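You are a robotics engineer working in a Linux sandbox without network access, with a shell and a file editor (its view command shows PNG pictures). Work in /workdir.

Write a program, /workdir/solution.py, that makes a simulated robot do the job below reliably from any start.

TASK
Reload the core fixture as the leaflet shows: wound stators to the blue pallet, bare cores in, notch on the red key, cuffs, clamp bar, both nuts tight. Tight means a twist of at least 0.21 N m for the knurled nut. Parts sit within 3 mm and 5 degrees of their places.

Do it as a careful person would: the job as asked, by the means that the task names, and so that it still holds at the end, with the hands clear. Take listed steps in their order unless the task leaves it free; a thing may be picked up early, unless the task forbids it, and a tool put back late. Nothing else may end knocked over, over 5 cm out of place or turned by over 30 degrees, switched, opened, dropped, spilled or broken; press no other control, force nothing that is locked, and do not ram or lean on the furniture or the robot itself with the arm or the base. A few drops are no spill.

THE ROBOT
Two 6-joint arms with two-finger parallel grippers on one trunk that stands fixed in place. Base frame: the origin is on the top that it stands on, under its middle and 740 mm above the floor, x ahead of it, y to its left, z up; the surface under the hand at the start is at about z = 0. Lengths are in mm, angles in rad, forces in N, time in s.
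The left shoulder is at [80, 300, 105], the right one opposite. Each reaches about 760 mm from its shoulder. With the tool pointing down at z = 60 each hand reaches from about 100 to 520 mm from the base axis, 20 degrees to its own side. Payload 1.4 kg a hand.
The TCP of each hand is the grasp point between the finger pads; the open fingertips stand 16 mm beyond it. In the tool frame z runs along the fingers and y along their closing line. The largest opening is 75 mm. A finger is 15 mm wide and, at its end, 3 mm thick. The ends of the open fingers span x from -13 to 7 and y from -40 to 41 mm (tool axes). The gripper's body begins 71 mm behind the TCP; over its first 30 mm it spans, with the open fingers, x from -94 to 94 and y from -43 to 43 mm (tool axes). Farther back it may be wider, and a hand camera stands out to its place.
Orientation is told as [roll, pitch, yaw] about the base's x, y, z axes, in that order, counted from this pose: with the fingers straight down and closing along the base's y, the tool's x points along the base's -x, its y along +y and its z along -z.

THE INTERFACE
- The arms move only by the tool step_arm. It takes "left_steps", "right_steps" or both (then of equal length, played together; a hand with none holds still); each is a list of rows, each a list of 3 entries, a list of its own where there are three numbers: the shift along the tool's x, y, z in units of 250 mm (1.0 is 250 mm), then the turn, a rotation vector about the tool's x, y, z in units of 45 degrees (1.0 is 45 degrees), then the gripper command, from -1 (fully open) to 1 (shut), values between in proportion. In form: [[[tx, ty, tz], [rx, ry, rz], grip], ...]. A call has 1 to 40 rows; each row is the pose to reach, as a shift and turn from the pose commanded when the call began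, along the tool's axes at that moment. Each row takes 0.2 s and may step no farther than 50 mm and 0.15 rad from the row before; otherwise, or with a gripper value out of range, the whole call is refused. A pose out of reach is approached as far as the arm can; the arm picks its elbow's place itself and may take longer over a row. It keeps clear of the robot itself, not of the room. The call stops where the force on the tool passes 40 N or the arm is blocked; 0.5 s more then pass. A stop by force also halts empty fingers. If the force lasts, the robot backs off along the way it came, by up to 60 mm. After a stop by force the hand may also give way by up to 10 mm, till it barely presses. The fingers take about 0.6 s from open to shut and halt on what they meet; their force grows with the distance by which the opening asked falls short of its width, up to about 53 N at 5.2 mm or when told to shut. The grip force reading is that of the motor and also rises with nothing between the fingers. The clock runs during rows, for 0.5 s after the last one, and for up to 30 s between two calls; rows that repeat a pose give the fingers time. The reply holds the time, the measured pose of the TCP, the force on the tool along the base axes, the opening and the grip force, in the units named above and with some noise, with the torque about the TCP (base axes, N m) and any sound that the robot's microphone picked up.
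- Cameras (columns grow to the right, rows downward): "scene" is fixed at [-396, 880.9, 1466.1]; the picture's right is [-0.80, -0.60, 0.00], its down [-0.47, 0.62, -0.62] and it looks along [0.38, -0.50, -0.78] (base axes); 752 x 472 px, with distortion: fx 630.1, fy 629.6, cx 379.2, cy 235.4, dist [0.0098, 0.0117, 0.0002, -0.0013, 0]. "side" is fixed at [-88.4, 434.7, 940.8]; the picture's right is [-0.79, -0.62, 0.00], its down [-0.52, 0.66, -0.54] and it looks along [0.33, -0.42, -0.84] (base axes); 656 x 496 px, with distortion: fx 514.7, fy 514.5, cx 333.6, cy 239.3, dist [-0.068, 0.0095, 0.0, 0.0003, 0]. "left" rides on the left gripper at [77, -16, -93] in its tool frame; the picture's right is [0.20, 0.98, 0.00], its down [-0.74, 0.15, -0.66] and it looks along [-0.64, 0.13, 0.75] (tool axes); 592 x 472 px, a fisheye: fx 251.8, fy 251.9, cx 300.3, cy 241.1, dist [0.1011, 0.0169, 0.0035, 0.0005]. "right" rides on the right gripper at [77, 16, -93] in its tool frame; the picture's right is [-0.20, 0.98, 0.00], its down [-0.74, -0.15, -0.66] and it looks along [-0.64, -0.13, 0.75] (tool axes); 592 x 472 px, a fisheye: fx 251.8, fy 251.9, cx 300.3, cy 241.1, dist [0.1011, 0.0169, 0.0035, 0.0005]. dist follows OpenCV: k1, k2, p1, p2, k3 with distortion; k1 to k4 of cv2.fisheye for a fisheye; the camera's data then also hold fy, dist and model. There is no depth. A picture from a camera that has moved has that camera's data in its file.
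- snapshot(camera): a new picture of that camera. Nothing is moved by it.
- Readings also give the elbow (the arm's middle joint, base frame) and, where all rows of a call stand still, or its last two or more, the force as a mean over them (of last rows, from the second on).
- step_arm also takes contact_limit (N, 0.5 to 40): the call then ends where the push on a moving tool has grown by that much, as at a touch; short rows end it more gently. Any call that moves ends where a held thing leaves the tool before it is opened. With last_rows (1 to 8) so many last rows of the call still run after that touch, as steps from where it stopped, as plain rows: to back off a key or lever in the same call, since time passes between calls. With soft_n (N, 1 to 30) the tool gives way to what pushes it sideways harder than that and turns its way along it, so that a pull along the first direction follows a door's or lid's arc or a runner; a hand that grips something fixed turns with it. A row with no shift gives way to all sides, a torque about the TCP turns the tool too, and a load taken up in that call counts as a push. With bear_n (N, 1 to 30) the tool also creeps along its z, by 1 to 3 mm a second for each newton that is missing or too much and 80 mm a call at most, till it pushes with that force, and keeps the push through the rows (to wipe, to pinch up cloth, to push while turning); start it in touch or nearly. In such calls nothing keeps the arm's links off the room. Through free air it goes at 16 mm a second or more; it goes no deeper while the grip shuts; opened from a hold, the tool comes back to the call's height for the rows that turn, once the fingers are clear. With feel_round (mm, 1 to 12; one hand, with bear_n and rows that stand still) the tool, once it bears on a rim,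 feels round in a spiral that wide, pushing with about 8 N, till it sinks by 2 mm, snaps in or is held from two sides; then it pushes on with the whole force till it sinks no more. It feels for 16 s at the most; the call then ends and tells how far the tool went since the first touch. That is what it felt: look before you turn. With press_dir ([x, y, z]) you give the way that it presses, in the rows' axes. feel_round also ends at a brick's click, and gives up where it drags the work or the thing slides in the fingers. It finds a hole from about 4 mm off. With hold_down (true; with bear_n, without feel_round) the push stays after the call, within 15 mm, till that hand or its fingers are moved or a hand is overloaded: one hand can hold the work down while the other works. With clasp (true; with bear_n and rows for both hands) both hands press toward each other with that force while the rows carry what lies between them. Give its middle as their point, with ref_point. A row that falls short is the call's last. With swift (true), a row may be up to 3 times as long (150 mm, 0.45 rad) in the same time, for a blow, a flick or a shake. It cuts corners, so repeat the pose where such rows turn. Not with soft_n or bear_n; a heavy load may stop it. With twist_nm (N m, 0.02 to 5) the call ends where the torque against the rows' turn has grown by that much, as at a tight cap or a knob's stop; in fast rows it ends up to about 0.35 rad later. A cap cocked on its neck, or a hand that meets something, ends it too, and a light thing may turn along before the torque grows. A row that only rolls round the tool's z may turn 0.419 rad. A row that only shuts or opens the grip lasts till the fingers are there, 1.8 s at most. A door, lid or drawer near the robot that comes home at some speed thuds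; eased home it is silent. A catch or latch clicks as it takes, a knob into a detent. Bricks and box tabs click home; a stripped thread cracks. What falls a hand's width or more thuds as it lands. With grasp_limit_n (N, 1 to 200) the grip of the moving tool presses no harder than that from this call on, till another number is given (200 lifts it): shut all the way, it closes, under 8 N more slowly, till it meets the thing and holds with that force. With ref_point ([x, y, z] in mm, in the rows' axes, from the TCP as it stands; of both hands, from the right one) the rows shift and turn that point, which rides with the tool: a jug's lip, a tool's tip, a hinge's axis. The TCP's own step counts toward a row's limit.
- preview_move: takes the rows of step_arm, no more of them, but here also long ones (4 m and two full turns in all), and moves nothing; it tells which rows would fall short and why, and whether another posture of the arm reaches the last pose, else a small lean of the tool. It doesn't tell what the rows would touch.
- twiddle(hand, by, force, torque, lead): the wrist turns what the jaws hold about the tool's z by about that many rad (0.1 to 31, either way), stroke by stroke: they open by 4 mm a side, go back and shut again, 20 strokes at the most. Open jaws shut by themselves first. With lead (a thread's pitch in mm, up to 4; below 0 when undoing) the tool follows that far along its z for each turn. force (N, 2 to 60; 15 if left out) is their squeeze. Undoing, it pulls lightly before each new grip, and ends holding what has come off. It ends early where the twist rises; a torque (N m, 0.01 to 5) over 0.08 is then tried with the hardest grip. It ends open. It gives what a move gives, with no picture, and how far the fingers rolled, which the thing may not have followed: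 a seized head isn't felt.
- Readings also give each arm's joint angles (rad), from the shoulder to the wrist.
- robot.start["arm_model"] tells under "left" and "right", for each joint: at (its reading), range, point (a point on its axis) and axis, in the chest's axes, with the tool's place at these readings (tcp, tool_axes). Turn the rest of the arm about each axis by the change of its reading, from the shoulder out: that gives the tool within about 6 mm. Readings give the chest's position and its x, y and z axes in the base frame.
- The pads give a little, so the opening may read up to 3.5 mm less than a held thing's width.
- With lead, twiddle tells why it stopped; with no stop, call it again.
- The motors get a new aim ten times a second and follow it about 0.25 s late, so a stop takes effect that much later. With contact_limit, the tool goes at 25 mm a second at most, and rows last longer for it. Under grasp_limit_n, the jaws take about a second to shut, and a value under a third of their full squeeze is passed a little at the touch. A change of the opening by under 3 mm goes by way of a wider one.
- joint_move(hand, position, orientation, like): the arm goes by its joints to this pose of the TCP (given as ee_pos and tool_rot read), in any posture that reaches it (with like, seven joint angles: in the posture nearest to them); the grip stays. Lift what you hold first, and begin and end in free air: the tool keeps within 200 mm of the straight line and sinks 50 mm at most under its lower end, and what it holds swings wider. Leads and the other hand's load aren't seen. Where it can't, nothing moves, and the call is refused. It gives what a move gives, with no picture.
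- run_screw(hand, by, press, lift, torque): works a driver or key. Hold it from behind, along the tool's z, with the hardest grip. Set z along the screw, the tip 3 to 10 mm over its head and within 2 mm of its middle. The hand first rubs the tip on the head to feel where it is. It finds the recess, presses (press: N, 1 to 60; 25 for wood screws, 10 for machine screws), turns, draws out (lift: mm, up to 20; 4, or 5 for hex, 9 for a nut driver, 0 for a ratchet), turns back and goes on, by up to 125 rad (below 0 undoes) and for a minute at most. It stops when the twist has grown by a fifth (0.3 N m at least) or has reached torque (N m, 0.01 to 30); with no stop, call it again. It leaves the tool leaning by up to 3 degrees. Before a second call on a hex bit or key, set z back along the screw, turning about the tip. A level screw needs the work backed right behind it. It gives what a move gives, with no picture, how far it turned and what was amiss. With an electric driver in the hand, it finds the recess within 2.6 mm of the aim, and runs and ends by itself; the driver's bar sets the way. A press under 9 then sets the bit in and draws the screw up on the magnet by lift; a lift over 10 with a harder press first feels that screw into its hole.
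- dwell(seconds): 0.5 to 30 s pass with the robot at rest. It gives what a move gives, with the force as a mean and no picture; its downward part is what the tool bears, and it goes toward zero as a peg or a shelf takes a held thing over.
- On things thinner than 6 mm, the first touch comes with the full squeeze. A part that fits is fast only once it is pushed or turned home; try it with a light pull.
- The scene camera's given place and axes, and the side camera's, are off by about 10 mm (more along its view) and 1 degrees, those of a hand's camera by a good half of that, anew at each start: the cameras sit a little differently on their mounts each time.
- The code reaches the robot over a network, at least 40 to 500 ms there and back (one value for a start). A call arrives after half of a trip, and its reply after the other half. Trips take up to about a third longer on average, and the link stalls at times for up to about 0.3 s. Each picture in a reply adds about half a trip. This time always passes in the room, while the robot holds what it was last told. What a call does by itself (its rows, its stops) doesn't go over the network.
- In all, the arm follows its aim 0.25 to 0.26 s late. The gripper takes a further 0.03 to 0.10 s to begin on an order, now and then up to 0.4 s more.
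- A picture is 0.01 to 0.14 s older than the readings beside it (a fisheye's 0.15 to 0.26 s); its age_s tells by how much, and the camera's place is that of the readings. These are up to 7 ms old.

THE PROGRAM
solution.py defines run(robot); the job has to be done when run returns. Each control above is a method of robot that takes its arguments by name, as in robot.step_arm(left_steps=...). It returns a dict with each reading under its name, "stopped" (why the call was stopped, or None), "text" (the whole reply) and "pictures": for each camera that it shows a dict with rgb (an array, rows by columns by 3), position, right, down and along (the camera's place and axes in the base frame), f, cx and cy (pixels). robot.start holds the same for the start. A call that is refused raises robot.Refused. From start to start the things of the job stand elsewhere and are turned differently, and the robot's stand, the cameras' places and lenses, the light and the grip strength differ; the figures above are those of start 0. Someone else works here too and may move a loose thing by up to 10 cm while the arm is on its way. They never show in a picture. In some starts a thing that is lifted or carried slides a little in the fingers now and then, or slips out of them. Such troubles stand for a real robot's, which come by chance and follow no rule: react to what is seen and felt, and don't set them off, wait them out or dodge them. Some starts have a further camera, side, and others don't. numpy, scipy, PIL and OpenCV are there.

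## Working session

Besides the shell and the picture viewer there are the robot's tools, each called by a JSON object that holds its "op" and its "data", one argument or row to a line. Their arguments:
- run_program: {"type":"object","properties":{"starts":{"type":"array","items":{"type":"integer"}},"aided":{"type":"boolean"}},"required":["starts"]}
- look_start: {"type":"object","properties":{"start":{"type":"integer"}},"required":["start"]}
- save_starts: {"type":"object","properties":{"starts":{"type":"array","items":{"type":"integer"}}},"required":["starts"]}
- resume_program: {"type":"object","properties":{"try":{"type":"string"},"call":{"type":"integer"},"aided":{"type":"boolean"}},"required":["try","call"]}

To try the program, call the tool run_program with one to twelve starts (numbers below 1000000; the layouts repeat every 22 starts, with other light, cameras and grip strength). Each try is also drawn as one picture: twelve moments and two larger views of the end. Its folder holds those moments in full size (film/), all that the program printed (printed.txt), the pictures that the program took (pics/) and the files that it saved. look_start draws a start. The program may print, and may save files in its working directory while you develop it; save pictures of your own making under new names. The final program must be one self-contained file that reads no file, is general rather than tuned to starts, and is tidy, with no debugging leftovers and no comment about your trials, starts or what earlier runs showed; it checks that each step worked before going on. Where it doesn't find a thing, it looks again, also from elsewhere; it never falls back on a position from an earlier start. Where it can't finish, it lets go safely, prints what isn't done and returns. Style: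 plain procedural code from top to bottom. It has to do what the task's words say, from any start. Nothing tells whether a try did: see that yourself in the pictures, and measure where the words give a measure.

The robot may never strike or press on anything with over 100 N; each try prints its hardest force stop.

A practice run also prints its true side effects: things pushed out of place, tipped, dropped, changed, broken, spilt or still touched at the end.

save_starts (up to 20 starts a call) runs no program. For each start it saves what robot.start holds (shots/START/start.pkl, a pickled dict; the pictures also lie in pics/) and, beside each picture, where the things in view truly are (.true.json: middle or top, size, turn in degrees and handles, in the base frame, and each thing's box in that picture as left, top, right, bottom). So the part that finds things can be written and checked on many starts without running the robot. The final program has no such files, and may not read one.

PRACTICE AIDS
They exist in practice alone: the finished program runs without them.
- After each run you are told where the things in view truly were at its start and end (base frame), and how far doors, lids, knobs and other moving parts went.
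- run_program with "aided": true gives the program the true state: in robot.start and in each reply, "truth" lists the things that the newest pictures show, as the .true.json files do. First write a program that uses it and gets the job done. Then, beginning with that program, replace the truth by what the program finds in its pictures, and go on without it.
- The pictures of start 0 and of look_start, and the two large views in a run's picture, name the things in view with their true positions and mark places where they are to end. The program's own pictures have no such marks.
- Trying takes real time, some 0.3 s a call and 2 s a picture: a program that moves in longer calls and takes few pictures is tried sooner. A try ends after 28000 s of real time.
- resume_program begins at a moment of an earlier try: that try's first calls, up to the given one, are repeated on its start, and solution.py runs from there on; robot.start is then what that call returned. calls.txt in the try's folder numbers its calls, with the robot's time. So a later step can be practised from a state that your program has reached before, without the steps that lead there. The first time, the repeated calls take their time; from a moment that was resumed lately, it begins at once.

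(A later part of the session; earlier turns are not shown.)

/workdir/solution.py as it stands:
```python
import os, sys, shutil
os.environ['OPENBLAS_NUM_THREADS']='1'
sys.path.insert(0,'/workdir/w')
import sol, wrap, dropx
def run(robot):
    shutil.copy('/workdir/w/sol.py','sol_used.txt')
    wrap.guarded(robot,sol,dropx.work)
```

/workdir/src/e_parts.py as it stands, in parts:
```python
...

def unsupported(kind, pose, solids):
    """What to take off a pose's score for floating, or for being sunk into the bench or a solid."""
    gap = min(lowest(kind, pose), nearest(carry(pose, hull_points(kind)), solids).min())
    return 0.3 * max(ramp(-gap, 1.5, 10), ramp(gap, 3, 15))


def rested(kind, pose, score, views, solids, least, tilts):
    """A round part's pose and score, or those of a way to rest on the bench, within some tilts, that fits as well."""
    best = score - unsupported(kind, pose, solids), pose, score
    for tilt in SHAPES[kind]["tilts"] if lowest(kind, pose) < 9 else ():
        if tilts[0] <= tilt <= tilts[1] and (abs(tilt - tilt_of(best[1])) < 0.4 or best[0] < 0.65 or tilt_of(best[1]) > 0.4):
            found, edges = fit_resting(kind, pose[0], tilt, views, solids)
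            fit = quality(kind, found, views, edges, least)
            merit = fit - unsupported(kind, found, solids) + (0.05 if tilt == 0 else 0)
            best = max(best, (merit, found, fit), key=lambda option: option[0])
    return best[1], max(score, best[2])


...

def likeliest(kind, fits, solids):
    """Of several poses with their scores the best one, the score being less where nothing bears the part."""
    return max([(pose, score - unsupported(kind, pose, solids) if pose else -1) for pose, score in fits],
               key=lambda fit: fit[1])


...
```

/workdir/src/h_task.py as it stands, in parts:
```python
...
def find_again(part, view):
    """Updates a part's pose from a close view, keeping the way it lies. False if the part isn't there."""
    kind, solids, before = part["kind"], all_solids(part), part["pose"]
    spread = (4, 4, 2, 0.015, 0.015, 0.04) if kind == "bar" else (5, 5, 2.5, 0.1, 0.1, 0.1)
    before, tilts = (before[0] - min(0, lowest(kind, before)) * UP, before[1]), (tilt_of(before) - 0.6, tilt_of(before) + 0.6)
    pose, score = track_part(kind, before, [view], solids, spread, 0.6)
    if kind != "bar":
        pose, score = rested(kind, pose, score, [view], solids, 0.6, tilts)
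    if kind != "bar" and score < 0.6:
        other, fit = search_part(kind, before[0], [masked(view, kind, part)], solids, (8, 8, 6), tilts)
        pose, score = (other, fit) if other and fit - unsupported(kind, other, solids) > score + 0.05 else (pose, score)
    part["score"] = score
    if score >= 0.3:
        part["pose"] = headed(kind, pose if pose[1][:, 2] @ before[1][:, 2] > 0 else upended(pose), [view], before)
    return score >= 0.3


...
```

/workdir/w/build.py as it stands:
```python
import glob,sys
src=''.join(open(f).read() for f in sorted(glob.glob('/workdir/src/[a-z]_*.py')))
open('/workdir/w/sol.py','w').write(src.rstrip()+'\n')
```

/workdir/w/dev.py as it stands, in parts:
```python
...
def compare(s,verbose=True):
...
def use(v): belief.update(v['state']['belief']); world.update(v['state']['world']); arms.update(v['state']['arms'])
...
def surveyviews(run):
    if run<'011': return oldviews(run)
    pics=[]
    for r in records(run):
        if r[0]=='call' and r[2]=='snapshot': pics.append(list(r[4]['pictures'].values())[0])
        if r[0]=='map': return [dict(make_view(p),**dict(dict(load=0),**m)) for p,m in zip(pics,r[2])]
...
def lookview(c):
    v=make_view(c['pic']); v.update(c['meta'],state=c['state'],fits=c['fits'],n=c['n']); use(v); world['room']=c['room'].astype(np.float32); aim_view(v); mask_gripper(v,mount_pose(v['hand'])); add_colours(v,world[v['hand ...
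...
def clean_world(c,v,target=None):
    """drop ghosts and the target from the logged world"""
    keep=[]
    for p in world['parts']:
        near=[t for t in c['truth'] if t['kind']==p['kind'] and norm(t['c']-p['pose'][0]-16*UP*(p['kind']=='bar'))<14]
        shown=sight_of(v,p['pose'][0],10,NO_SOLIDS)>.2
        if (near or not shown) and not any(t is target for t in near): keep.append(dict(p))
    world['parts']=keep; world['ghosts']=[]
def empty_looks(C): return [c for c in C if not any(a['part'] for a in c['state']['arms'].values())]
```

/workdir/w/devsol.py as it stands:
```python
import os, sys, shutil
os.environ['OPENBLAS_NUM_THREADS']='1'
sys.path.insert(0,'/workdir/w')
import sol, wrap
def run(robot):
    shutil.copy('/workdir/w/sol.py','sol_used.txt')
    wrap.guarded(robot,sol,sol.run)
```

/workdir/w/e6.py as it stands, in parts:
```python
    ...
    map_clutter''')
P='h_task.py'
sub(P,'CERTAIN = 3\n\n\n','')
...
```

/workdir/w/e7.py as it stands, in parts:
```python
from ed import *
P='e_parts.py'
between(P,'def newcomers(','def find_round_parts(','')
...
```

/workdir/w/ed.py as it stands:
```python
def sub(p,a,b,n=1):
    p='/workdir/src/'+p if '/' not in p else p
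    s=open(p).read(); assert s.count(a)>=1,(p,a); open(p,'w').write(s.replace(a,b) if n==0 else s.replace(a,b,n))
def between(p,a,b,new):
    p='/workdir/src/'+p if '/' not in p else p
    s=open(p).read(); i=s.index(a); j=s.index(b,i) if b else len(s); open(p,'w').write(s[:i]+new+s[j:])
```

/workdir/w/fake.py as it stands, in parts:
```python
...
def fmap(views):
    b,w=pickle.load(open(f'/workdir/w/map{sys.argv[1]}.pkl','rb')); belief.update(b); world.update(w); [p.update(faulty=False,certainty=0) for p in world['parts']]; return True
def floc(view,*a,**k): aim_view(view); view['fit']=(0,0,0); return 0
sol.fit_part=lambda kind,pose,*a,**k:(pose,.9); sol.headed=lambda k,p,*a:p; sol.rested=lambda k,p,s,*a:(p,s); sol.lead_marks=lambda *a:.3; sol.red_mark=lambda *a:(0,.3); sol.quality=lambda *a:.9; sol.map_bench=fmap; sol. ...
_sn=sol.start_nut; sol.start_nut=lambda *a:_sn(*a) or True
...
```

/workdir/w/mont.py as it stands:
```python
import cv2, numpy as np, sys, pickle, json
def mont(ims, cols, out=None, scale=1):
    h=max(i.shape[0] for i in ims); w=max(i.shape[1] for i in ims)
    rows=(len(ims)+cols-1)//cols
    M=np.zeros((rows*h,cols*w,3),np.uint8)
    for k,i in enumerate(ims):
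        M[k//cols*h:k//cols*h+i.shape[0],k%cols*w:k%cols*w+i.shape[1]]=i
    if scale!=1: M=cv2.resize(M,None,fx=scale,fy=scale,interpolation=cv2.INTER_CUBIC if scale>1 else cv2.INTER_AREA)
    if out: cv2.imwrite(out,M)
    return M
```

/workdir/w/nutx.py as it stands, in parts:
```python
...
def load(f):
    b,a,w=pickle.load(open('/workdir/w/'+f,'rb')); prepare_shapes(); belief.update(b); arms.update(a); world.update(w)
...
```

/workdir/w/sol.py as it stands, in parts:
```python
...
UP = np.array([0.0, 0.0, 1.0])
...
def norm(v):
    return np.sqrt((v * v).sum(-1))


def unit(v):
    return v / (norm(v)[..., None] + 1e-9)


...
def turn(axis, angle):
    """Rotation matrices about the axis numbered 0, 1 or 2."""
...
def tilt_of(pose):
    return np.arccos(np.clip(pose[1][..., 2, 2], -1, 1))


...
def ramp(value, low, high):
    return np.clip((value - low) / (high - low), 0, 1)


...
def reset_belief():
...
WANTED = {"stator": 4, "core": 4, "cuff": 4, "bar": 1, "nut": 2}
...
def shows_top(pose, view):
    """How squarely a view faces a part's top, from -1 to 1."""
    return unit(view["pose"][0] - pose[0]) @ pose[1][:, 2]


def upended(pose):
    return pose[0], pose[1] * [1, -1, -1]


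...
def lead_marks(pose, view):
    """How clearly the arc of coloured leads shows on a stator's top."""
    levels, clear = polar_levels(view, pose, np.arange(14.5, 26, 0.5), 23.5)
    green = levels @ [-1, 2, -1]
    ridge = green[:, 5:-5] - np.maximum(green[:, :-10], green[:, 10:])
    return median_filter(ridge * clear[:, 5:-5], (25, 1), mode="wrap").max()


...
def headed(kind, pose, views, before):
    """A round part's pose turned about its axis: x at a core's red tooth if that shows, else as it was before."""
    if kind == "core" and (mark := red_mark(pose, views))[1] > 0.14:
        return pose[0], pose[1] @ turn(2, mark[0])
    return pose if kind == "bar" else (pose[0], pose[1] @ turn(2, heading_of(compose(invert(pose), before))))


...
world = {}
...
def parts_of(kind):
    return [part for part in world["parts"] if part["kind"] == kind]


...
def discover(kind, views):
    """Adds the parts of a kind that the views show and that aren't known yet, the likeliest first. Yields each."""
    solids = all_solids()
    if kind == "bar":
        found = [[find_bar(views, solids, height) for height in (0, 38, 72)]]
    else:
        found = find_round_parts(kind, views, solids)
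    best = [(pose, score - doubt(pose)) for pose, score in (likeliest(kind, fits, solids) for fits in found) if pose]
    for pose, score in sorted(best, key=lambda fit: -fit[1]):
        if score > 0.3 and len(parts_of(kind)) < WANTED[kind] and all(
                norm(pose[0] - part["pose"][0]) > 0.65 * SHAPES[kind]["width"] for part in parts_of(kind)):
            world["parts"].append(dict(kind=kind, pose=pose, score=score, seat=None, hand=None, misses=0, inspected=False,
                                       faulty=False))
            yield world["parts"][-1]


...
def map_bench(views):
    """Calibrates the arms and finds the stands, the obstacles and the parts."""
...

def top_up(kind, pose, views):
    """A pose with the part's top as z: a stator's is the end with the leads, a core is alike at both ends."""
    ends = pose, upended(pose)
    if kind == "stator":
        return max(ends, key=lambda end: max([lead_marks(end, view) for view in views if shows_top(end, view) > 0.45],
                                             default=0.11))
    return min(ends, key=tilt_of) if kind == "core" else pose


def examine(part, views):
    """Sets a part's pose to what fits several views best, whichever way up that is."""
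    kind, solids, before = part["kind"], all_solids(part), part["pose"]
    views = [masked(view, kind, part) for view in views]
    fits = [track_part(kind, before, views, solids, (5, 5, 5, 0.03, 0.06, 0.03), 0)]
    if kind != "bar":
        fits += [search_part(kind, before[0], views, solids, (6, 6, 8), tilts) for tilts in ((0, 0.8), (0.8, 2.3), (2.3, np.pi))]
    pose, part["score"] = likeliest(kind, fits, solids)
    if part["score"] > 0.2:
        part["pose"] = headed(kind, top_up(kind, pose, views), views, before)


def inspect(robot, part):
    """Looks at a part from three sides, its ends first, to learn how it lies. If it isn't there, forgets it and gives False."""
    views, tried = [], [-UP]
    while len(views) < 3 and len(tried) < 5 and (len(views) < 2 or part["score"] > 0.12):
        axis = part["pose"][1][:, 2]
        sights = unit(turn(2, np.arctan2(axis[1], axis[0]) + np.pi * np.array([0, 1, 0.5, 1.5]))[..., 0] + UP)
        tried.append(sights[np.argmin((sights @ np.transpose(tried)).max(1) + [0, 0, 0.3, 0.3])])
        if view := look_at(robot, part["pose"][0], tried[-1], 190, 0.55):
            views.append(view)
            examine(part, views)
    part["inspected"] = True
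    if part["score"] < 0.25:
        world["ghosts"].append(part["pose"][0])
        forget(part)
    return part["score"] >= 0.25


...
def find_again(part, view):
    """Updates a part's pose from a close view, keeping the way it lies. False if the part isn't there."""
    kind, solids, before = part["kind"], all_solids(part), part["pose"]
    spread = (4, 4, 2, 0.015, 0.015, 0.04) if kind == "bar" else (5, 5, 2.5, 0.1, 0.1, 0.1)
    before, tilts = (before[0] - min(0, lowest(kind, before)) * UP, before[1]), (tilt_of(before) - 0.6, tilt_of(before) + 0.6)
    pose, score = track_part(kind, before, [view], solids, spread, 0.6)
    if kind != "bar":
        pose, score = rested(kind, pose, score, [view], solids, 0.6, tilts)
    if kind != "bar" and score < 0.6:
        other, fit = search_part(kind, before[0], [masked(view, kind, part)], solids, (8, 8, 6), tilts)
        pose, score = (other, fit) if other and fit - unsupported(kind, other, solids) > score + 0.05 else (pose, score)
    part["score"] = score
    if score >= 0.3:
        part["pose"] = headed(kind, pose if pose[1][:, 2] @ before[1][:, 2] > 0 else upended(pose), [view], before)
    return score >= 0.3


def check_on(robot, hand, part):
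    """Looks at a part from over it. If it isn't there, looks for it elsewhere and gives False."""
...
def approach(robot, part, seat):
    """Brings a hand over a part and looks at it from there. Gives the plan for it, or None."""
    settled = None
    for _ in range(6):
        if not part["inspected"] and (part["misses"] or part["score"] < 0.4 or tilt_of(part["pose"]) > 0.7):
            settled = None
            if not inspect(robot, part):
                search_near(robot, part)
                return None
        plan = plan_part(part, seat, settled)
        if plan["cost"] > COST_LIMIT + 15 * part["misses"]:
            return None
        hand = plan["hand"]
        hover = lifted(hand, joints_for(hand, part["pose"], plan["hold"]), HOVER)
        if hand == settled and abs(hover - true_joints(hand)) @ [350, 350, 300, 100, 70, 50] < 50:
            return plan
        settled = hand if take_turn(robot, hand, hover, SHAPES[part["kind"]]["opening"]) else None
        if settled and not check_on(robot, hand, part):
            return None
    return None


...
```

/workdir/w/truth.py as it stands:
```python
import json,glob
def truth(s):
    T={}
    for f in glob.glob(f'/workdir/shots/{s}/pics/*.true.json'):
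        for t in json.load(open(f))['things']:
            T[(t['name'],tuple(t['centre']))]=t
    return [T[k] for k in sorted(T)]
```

```bash
cd /workdir/w; cat > t74.py <<'E'
from dev import *
for run in sys.argv[1:]:
    s=int(run.split('start')[1]); V=surveyviews(run)[:16]; reset_belief(); t0=time.time(); ok=map_bench(V)
    print(s,'L%d'%(s%22),'%.0fs'%(time.time()-t0),' '.join('%.2f'%min([p['score'] for p in parts_of(k)],default=0) for k in WANTED),compare(s),flush=True)
E
R=($(ls ../runs | grep -E "^0(17|20|21)_")); n=${#R[@]}; (python t74.py ${R[@]:0:n/2} > o1.txt & python t74.py ${R[@]:n/2} > o2.txt; wait); cat o1.txt o2.txt | cut -c1-230
```

```text
220 L0 24s 0.54 0.52 0.74 0.85 0.61 
221 L1 23s 0.51 0.56 0.47 0.86 0.74 core s0.56 e[1, 1, -4] dt0 dy0
222 L2 23s 0.49 0.49 0.71 0.81 0.73 
223 L3 21s 0.37 0.60 0.71 0.92 0.76 MISS cuff [325.0, 55.0, 9.0]; stator s0.37 e[0, 0, 1] dt1 dy0
224 L4 22s 0.55 0.55 0.74 0.87 0.77 
225 L5 23s 0.52 0.56 0.75 0.90 0.70 
226 L6 26s 0.50 0.51 0.55 0.74 0.66 stator s0.50 e[2, -1, -3] dt0 dy0
227 L7 24s 0.62 0.58 0.74 0.92 0.73 MISS stator [444.0, -577.0, 28.0]
228 L8 26s 0.40 0.54 0.70 0.88 0.34 nut s0.34 e[1, -2, 2] dt41 dy0; MISS cuff [320.0, -44.0, 9.0]; stator s0.40 e[0, 0, 0] dt1 dy0
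229 L9 26s 0.46 0.45 0.75 0.89 0.61 
230 L10 27s 0.49 0.54 0.72 0.91 0.64 
231 L11 25s 0.50 0.60 0.69 0.90 0.67 core s0.71 e[-1, 1, -3] dt0 dy0
232 L12 24s 0.49 0.52 0.76 0.90 0.73 
233 L13 27s 0.47 0.53 0.70 0.88 0.67 
234 L14 26s 0.57 0.52 0.74 0.91 0.46 
235 L15 24s 0.51 0.54 0.64 0.83 0.32 nut s0.32 e[0, -1, -2] dt-26 dy0
236 L16 23s 0.47 0.48 0.68 0.82 0.49 MISS nut [377.0, -345.0, 9.0]; stator s0.53 e[1, 0, 4] dt0 dy0
237 L17 21s 0.55 0.63 0.77 0.85 0.71 cuff s0.78 e[1, 0, -1] dt-6 dy0
238 L18 21s 0.47 0.55 0.70 0.83 0.41 nut s0.41 e[0, 0, -1] dt0 dy0; MISS cuff [364.0, -29.0, 9.0]; MISS stator [354.0, -24.0, 42.0]
239 L19 23s 0.48 0.59 0.73 0.91 0.70 core s0.71 e[0, -1, 0] dt0 dy-119
240 L20 26s 0.56 0.58 0.74 0.91 0.76 
241 L21 24s 0.32 0.53 0.70 0.87 0.71 stator s0.32 e[1, -1, 0] dt0 dy0
250 L8 27s 0.37 0.50 0.70 0.87 0.30 nut s0.30 e[1, -1, 1] dt11 dy0; MISS cuff [320.0, -44.0, 9.0]; stator s0.37 e[0, 0, 0] dt0 dy0; stator s0.45 e[-1, -1, 1] dt0 dy0
251 L9 24s 0.51 0.48 0.75 0.91 0.73 
252 L10 25s 0.50 0.53 0.72 0.91 0.69 
253 L11 27s 0.45 0.52 0.67 0.89 0.63 core s0.56 e[-1, 0, -3] dt0 dy1
254 L12 29s 0.48 0.53 0.77 0.90 0.74 
255 L13 25s 0.54 0.54 0.73 0.90 0.69 
256 L14 27s 0.51 0.49 0.69 0.89 0.52 
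257 L15 27s 0.57 0.55 0.72 0.91 0.31 nut s0.31 e[0, -1, -2] dt-26 dy0
```

```bash
cd /workdir/w; cat > e8.py <<'E'
from ed import *
P='e_parts.py'
sub(P,'''def unsupported(kind, pose, solids):
    """What to take off a pose's score for floating, or for being sunk into the bench or a solid."""''','''def unsupported(kind, pose, views, solids):
    """What to take off a pose's score for being sunk into something, or for floating when one view can't tell its depth."""''')
sub(P,'ramp(gap, 3, 15))','ramp(gap, 3, 15) * (len(views) == 1))')
sub(P,'unsupported(kind, pose, solids)','unsupported(kind, pose, views, solids)',0)
sub(P,'unsupported(kind, found, solids)','unsupported(kind, found, views, solids)',0)
sub(P,'likeliest(kind, fits, solids)','likeliest(kind, fits, views, solids)',0)
sub('h_task.py','likeliest(kind, fits, solids)','likeliest(kind, fits, views, solids)',0)
sub('h_task.py','unsupported(kind, other, solids)','unsupported(kind, other, [view], solids)',0)
E
python e8.py; python build.py; for s in 017_start223 017_start227 017_start228 020_start236 020_start238 020_start241 021_start250; do grep -m1 " map " ../runs/$s/trace.txt | tr ';' '\n' | sed 's/.*map True [0-9]*s//; s/\[.*\]/ /' | tr -d '\n'; echo; done; (python t74.py 017_start22{1,3,7,8} 020_start235 > o1.txt & python t74.py 020_start2{36,38,41} 021_start250 > o2.txt; wait); cat o1.txt o2.txt | cut -c1-230
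```

```text
 stator 0.64 stator 0.61 stator 0.60 stator 0.50 core 0.73 core 0.68 core 0.63 core 0.60 cuff 0.81 cuff 0.74 cuff 0.71 bar 0.92 nut 0.80 nut 0.77
  map False 107s 
 stator 0.56 stator 0.55 stator 0.51 stator 0.51 core 0.66 core 0.60 core 0.55 core 0.54 cuff 0.80 cuff 0.76 cuff 0.70 bar 0.89 nut 0.71 nut 0.32
 stator 0.60 stator 0.53 stator 0.48 stator 0.46 core 0.70 core 0.67 core 0.62 core 0.47 cuff 0.75 cuff 0.74 cuff 0.73 cuff 0.68 bar 0.82 nut 0.50
 stator 0.59 stator 0.57 stator 0.54 stator 0.47 core 0.69 core 0.66 core 0.64 core 0.55 cuff 0.80 cuff 0.79 cuff 0.69 bar 0.83 nut 0.71 nut 0.42
 stator 0.66 stator 0.63 stator 0.55 stator 0.32 core 0.64 core 0.63 core 0.53 core 0.53 cuff 0.83 cuff 0.80 cuff 0.80 cuff 0.70 bar 0.87 nut 0.73 nut 0.73
 stator 0.51 stator 0.50 stator 0.47 stator 0.45 core 0.63 core 0.57 core 0.55 core 0.51 cuff 0.76 cuff 0.73 cuff 0.70 bar 0.87 nut 0.70
221 L1 27s 0.51 0.56 0.47 0.86 0.74 core s0.56 e[1, 1, -4] dt0 dy0
223 L3 23s 0.50 0.60 0.71 0.92 0.76 MISS cuff [325.0, 55.0, 9.0]
227 L7 26s 0.62 0.58 0.74 0.92 0.73 MISS stator [444.0, -577.0, 28.0]
228 L8 28s 0.50 0.54 0.70 0.88 0.34 nut s0.34 e[1, -2, 2] dt41 dy0; MISS cuff [320.0, -44.0, 9.0]
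235 L15 26s 0.51 0.54 0.64 0.83 0.32 nut s0.32 e[0, -1, -2] dt-26 dy0
236 L16 26s 0.47 0.48 0.68 0.82 0.49 MISS nut [377.0, -345.0, 9.0]; stator s0.53 e[1, 0, 4] dt0 dy0
238 L18 22s 0.47 0.55 0.70 0.83 0.41 nut s0.41 e[0, 0, -1] dt0 dy0; MISS cuff [364.0, -29.0, 9.0]
241 L21 25s 0.32 0.53 0.70 0.87 0.71 stator s0.32 e[1, -1, 0] dt0 dy0
250 L8 26s 0.45 0.50 0.70 0.87 0.30 nut s0.30 e[1, -1, 1] dt11 dy0; MISS cuff [320.0, -44.0, 9.0]; stator s0.45 e[-1, -1, 1] dt0 dy0
```

```bash
cd /workdir/w; sed -i 's/p.update(faulty=False,certainty=0)/p.update(faulty=False,inspected=False,score=.3 if p["kind"] in("bar","nut") else .6)/; s/sol.quality=lambda \*a:.9;/sol.quality=lambda *a:.9; sol.search_part=lambda *a:(None,0);/' fake.py; python fake.py 131; grep -cE "examine" /tmp/fk/trace.txt; tail -3 /tmp/fk/trace.txt; cat > t75.py <<'E'
from dev import *
C=empty_looks(pickle.load(open('looks.pkl','rb'))); G=[g for g in pickle.load(open('groups.pkl','rb')) if g['kind']=='stator']; rng=np.random.default_rng(1); M=[]
for g in G:
    V=[lookview(C[i]) for i in g['looks']]; c=C[g['looks'][0]]; use(V[0]); t=min(c['truth'],key=lambda t:norm(t['c']-g['c'])); clean_world(c,V[0],t)
    world['parts']=[p for p in world['parts'] if not (p['kind']=='stator' and norm(p['pose'][0]-g['c'])<30)]
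    p=dict(kind='stator',pose=(g['c']+rng.normal(size=3)*3,np.eye(3)),hand=None); world['parts'].append(p); examine(p,V); tt=np.degrees(tilt_of(p['pose']))
    L=[(round(float(shows_top(p['pose'],v)),2),round(float(lead_marks(p['pose'] if shows_top(p['pose'],v)>0 else upended(p['pose']),v)),2)) for v in V]; M+=[l for l in L if g['tilt']<30 and abs(tt-g['tilt'])<10]
    if g['tilt']>30 or abs(tt-g['tilt'])>8 or p['score']<.35: print(g['run'][-3:],[v['n'] for v in V],'t%d -> %d'%(g['tilt'],tt),'d%.0f s%.2f'%(norm(p['pose'][0]-g['c']),p['score']),L)
M=np.array(M)
for a,b in((.3,.45),(.45,.6),(.6,.8),(.8,1.1)): m=M[(M[:,0]>=a)&(M[:,0]<b),1]; print(a,len(m),np.percentile(m,[0,10,25,50,90]))
E
python t75.py
```

```text
The fixture is reloaded.
3534 rows
9
[339]  tighten True
[342] SEATED nut s0.90 [0. 0. 0.] [0. 0. 0.] loc[0 0 0] 
[343] end 52s real 70s cpu
250 [207, 100, 103] t36 -> 36 d0 s0.51 [(0.92, 1.16), (0.55, 0.07), (0.95, 0.29)]
250 [310, 305] t59 -> 59 d1 s0.55 [(0.98, 0.73), (0.47, 0.17)]
251 [206, 204] t90 -> 89 d1 s0.69 [(0.56, 0.39), (-0.67, 0.02)]
251 [475, 472] t90 -> 88 d1 s0.50 [(-0.23, 0.06), (0.86, 0.24)]
252 [365, 357] t90 -> 90 d1 s0.59 [(-0.8, -0.0), (-0.06, 0.0)]
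254 [44, 187, 393] t16 -> 162 d1 s0.53 [(-0.24, 0.05), (-0.37, 0.02), (-0.54, 0.01)]
254 [288, 343, 345] t90 -> 89 d1 s0.66 [(-0.09, 0.02), (0.23, 0.03), (0.67, 0.24)]
254 [364, 366] t90 -> 89 d2 s0.64 [(0.83, 0.56), (-0.19, 0.02)]
256 [315, 350] t21 -> 12 d5 s0.66 [(0.99, 0.38), (0.61, -0.0)]
256 [409, 406, 401] t90 -> 90 d1 s0.59 [(-0.71, -0.02), (0.71, 0.22), (0.07, -0.0)]
256 [419, 424] t90 -> 89 d1 s0.61 [(-0.75, -0.0), (0.92, 0.62)]
257 [172, 168] t90 -> 89 d1 s0.56 [(0.92, 0.77), (0.1, 0.09)]
257 [316, 283, 289] t90 -> 90 d1 s0.68 [(-0.09, -0.01), (-0.61, 0.0), (0.25, 0.09)]
0.3 8 [0.  0.  0.  0.1 0.1]
0.45 13 [0.  0.  0.1 0.1 0.4]
0.6 22 [0.  0.  0.1 0.3 0.5]
0.8 65 [0.  0.3 0.4 0.6 0.9]
```

```bash
cd /workdir/w; cat > e9.py <<'E'
from ed import *
P='h_task.py'
between(P,'def top_up(','def examine(','''def leads_seen(pose, views):
    """How much more clearly than need be the views show leads on a stator's top; zero if none faces it."""
    return max([lead_marks(pose, view) - 0.11 for view in views if shows_top(pose, view) > 0.55], default=0)


def top_up(kind, pose, views):
    """A pose with the part's top as z: a stator's is the end with the leads, a core is alike at both ends."""
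    ends = sorted([pose, upended(pose)], key=tilt_of)
    if kind == "stator":
        return max(ends, key=lambda end: leads_seen(end, views))
    return ends[0] if kind == "core" else pose


''')
sub(P,'''        axis = part["pose"][1][:, 2]
        sights = unit(turn(2, np.arctan2(axis[1], axis[0]) + np.pi * np.array([0, 1, 0.5, 1.5]))[..., 0] + UP)
        tried.append(sights[np.argmin((sights @ np.transpose(tried)).max(1) + [0, 0, 0.3, 0.3])])
''','''        axis = part["pose"][1][:, 2] * np.copysign(1, part["pose"][1][2, 2])
        around = turn(2, np.arctan2(axis[1], axis[0]) + np.pi * np.array([1, 0.5, 1.5, 0]))[..., 0]
        sights = unit(np.vstack([axis, around]) + 0.8 * UP)
        tried.append(sights[np.argmin((sights @ np.transpose(tried)).max(1) + [-0.3, -0.25, 0, 0, 0])])
''')
sub(P,'views, tried = [], [-UP]','views, tried = [], [0 * UP]')
sub(P,'''    part["score"] = score
    if score >= 0.3:
        part["pose"] = headed(kind, pose if pose[1][:, 2] @ before[1][:, 2] > 0 else upended(pose), [view], before)
    return score >= 0.3
''','''    part["score"] = score
    if score < 0.3:
        return False
    pose = headed(kind, pose if pose[1][:, 2] @ before[1][:, 2] > 0 else upended(pose), [view], before)
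    part.update(pose=pose, odd=score < 0.4 or tilt_of(pose) > 0.7 or kind == "stator" and leads_seen(pose, [view]) < 0)
    return True
''')
sub(P,'(part["misses"] or part["score"] < 0.4 or tilt_of(part["pose"]) > 0.7)','(part["odd"] or part["misses"])')
sub('e_parts.py','''misses=0, inspected=False,
                                       faulty=False))''','''misses=0, faulty=False,
                                       odd=score < 0.4 or tilt_of(pose) > 0.7, inspected=False))''')
E
python e9.py; sed -i 's/inspected=False,score=.3 if p\["kind"\] in("bar","nut") else .6/inspected=False,odd=p["kind"] in("bar","nut")/' fake.py; python fake.py 131; python - <<'E'
import numpy as np
from sol import *
for a in ([0.02,0,1],[1,0,0.01],[.7,0,.7]):
    axis=unit(np.array(a,float)); tried=[0*UP]
    for k in range(4):
        around = turn(2, np.arctan2(axis[1], axis[0]) + np.pi * np.array([1, 0.5, 1.5, 0]))[..., 0]
        sights = unit(np.vstack([axis, around]) + 0.8 * UP)
        tried.append(sights[np.argmin((sights @ np.transpose(tried)).max(1) + [-0.3, -0.25, 0, 0, 0])])
    print(np.round(tried[1:],1).tolist())
E
```

```text
The fixture is reloaded.
3494 rows
[[0.0, 0.0, 1.0], [-0.8, 0.0, 0.6], [0.0, 0.8, 0.6], [-0.0, -0.8, 0.6]]
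[[0.8, 0.0, 0.6], [-0.8, 0.0, 0.6], [-0.0, -0.8, 0.6], [0.0, 0.8, 0.6]]
[[0.4, 0.0, 0.9], [-0.8, 0.0, 0.6], [-0.0, -0.8, 0.6], [0.0, 0.8, 0.6]]
```

```bash
cd /workdir/w; python build.py; cp devsol.py ../solution.py; cp -r ../src src_022
```

```text
(no output)
```

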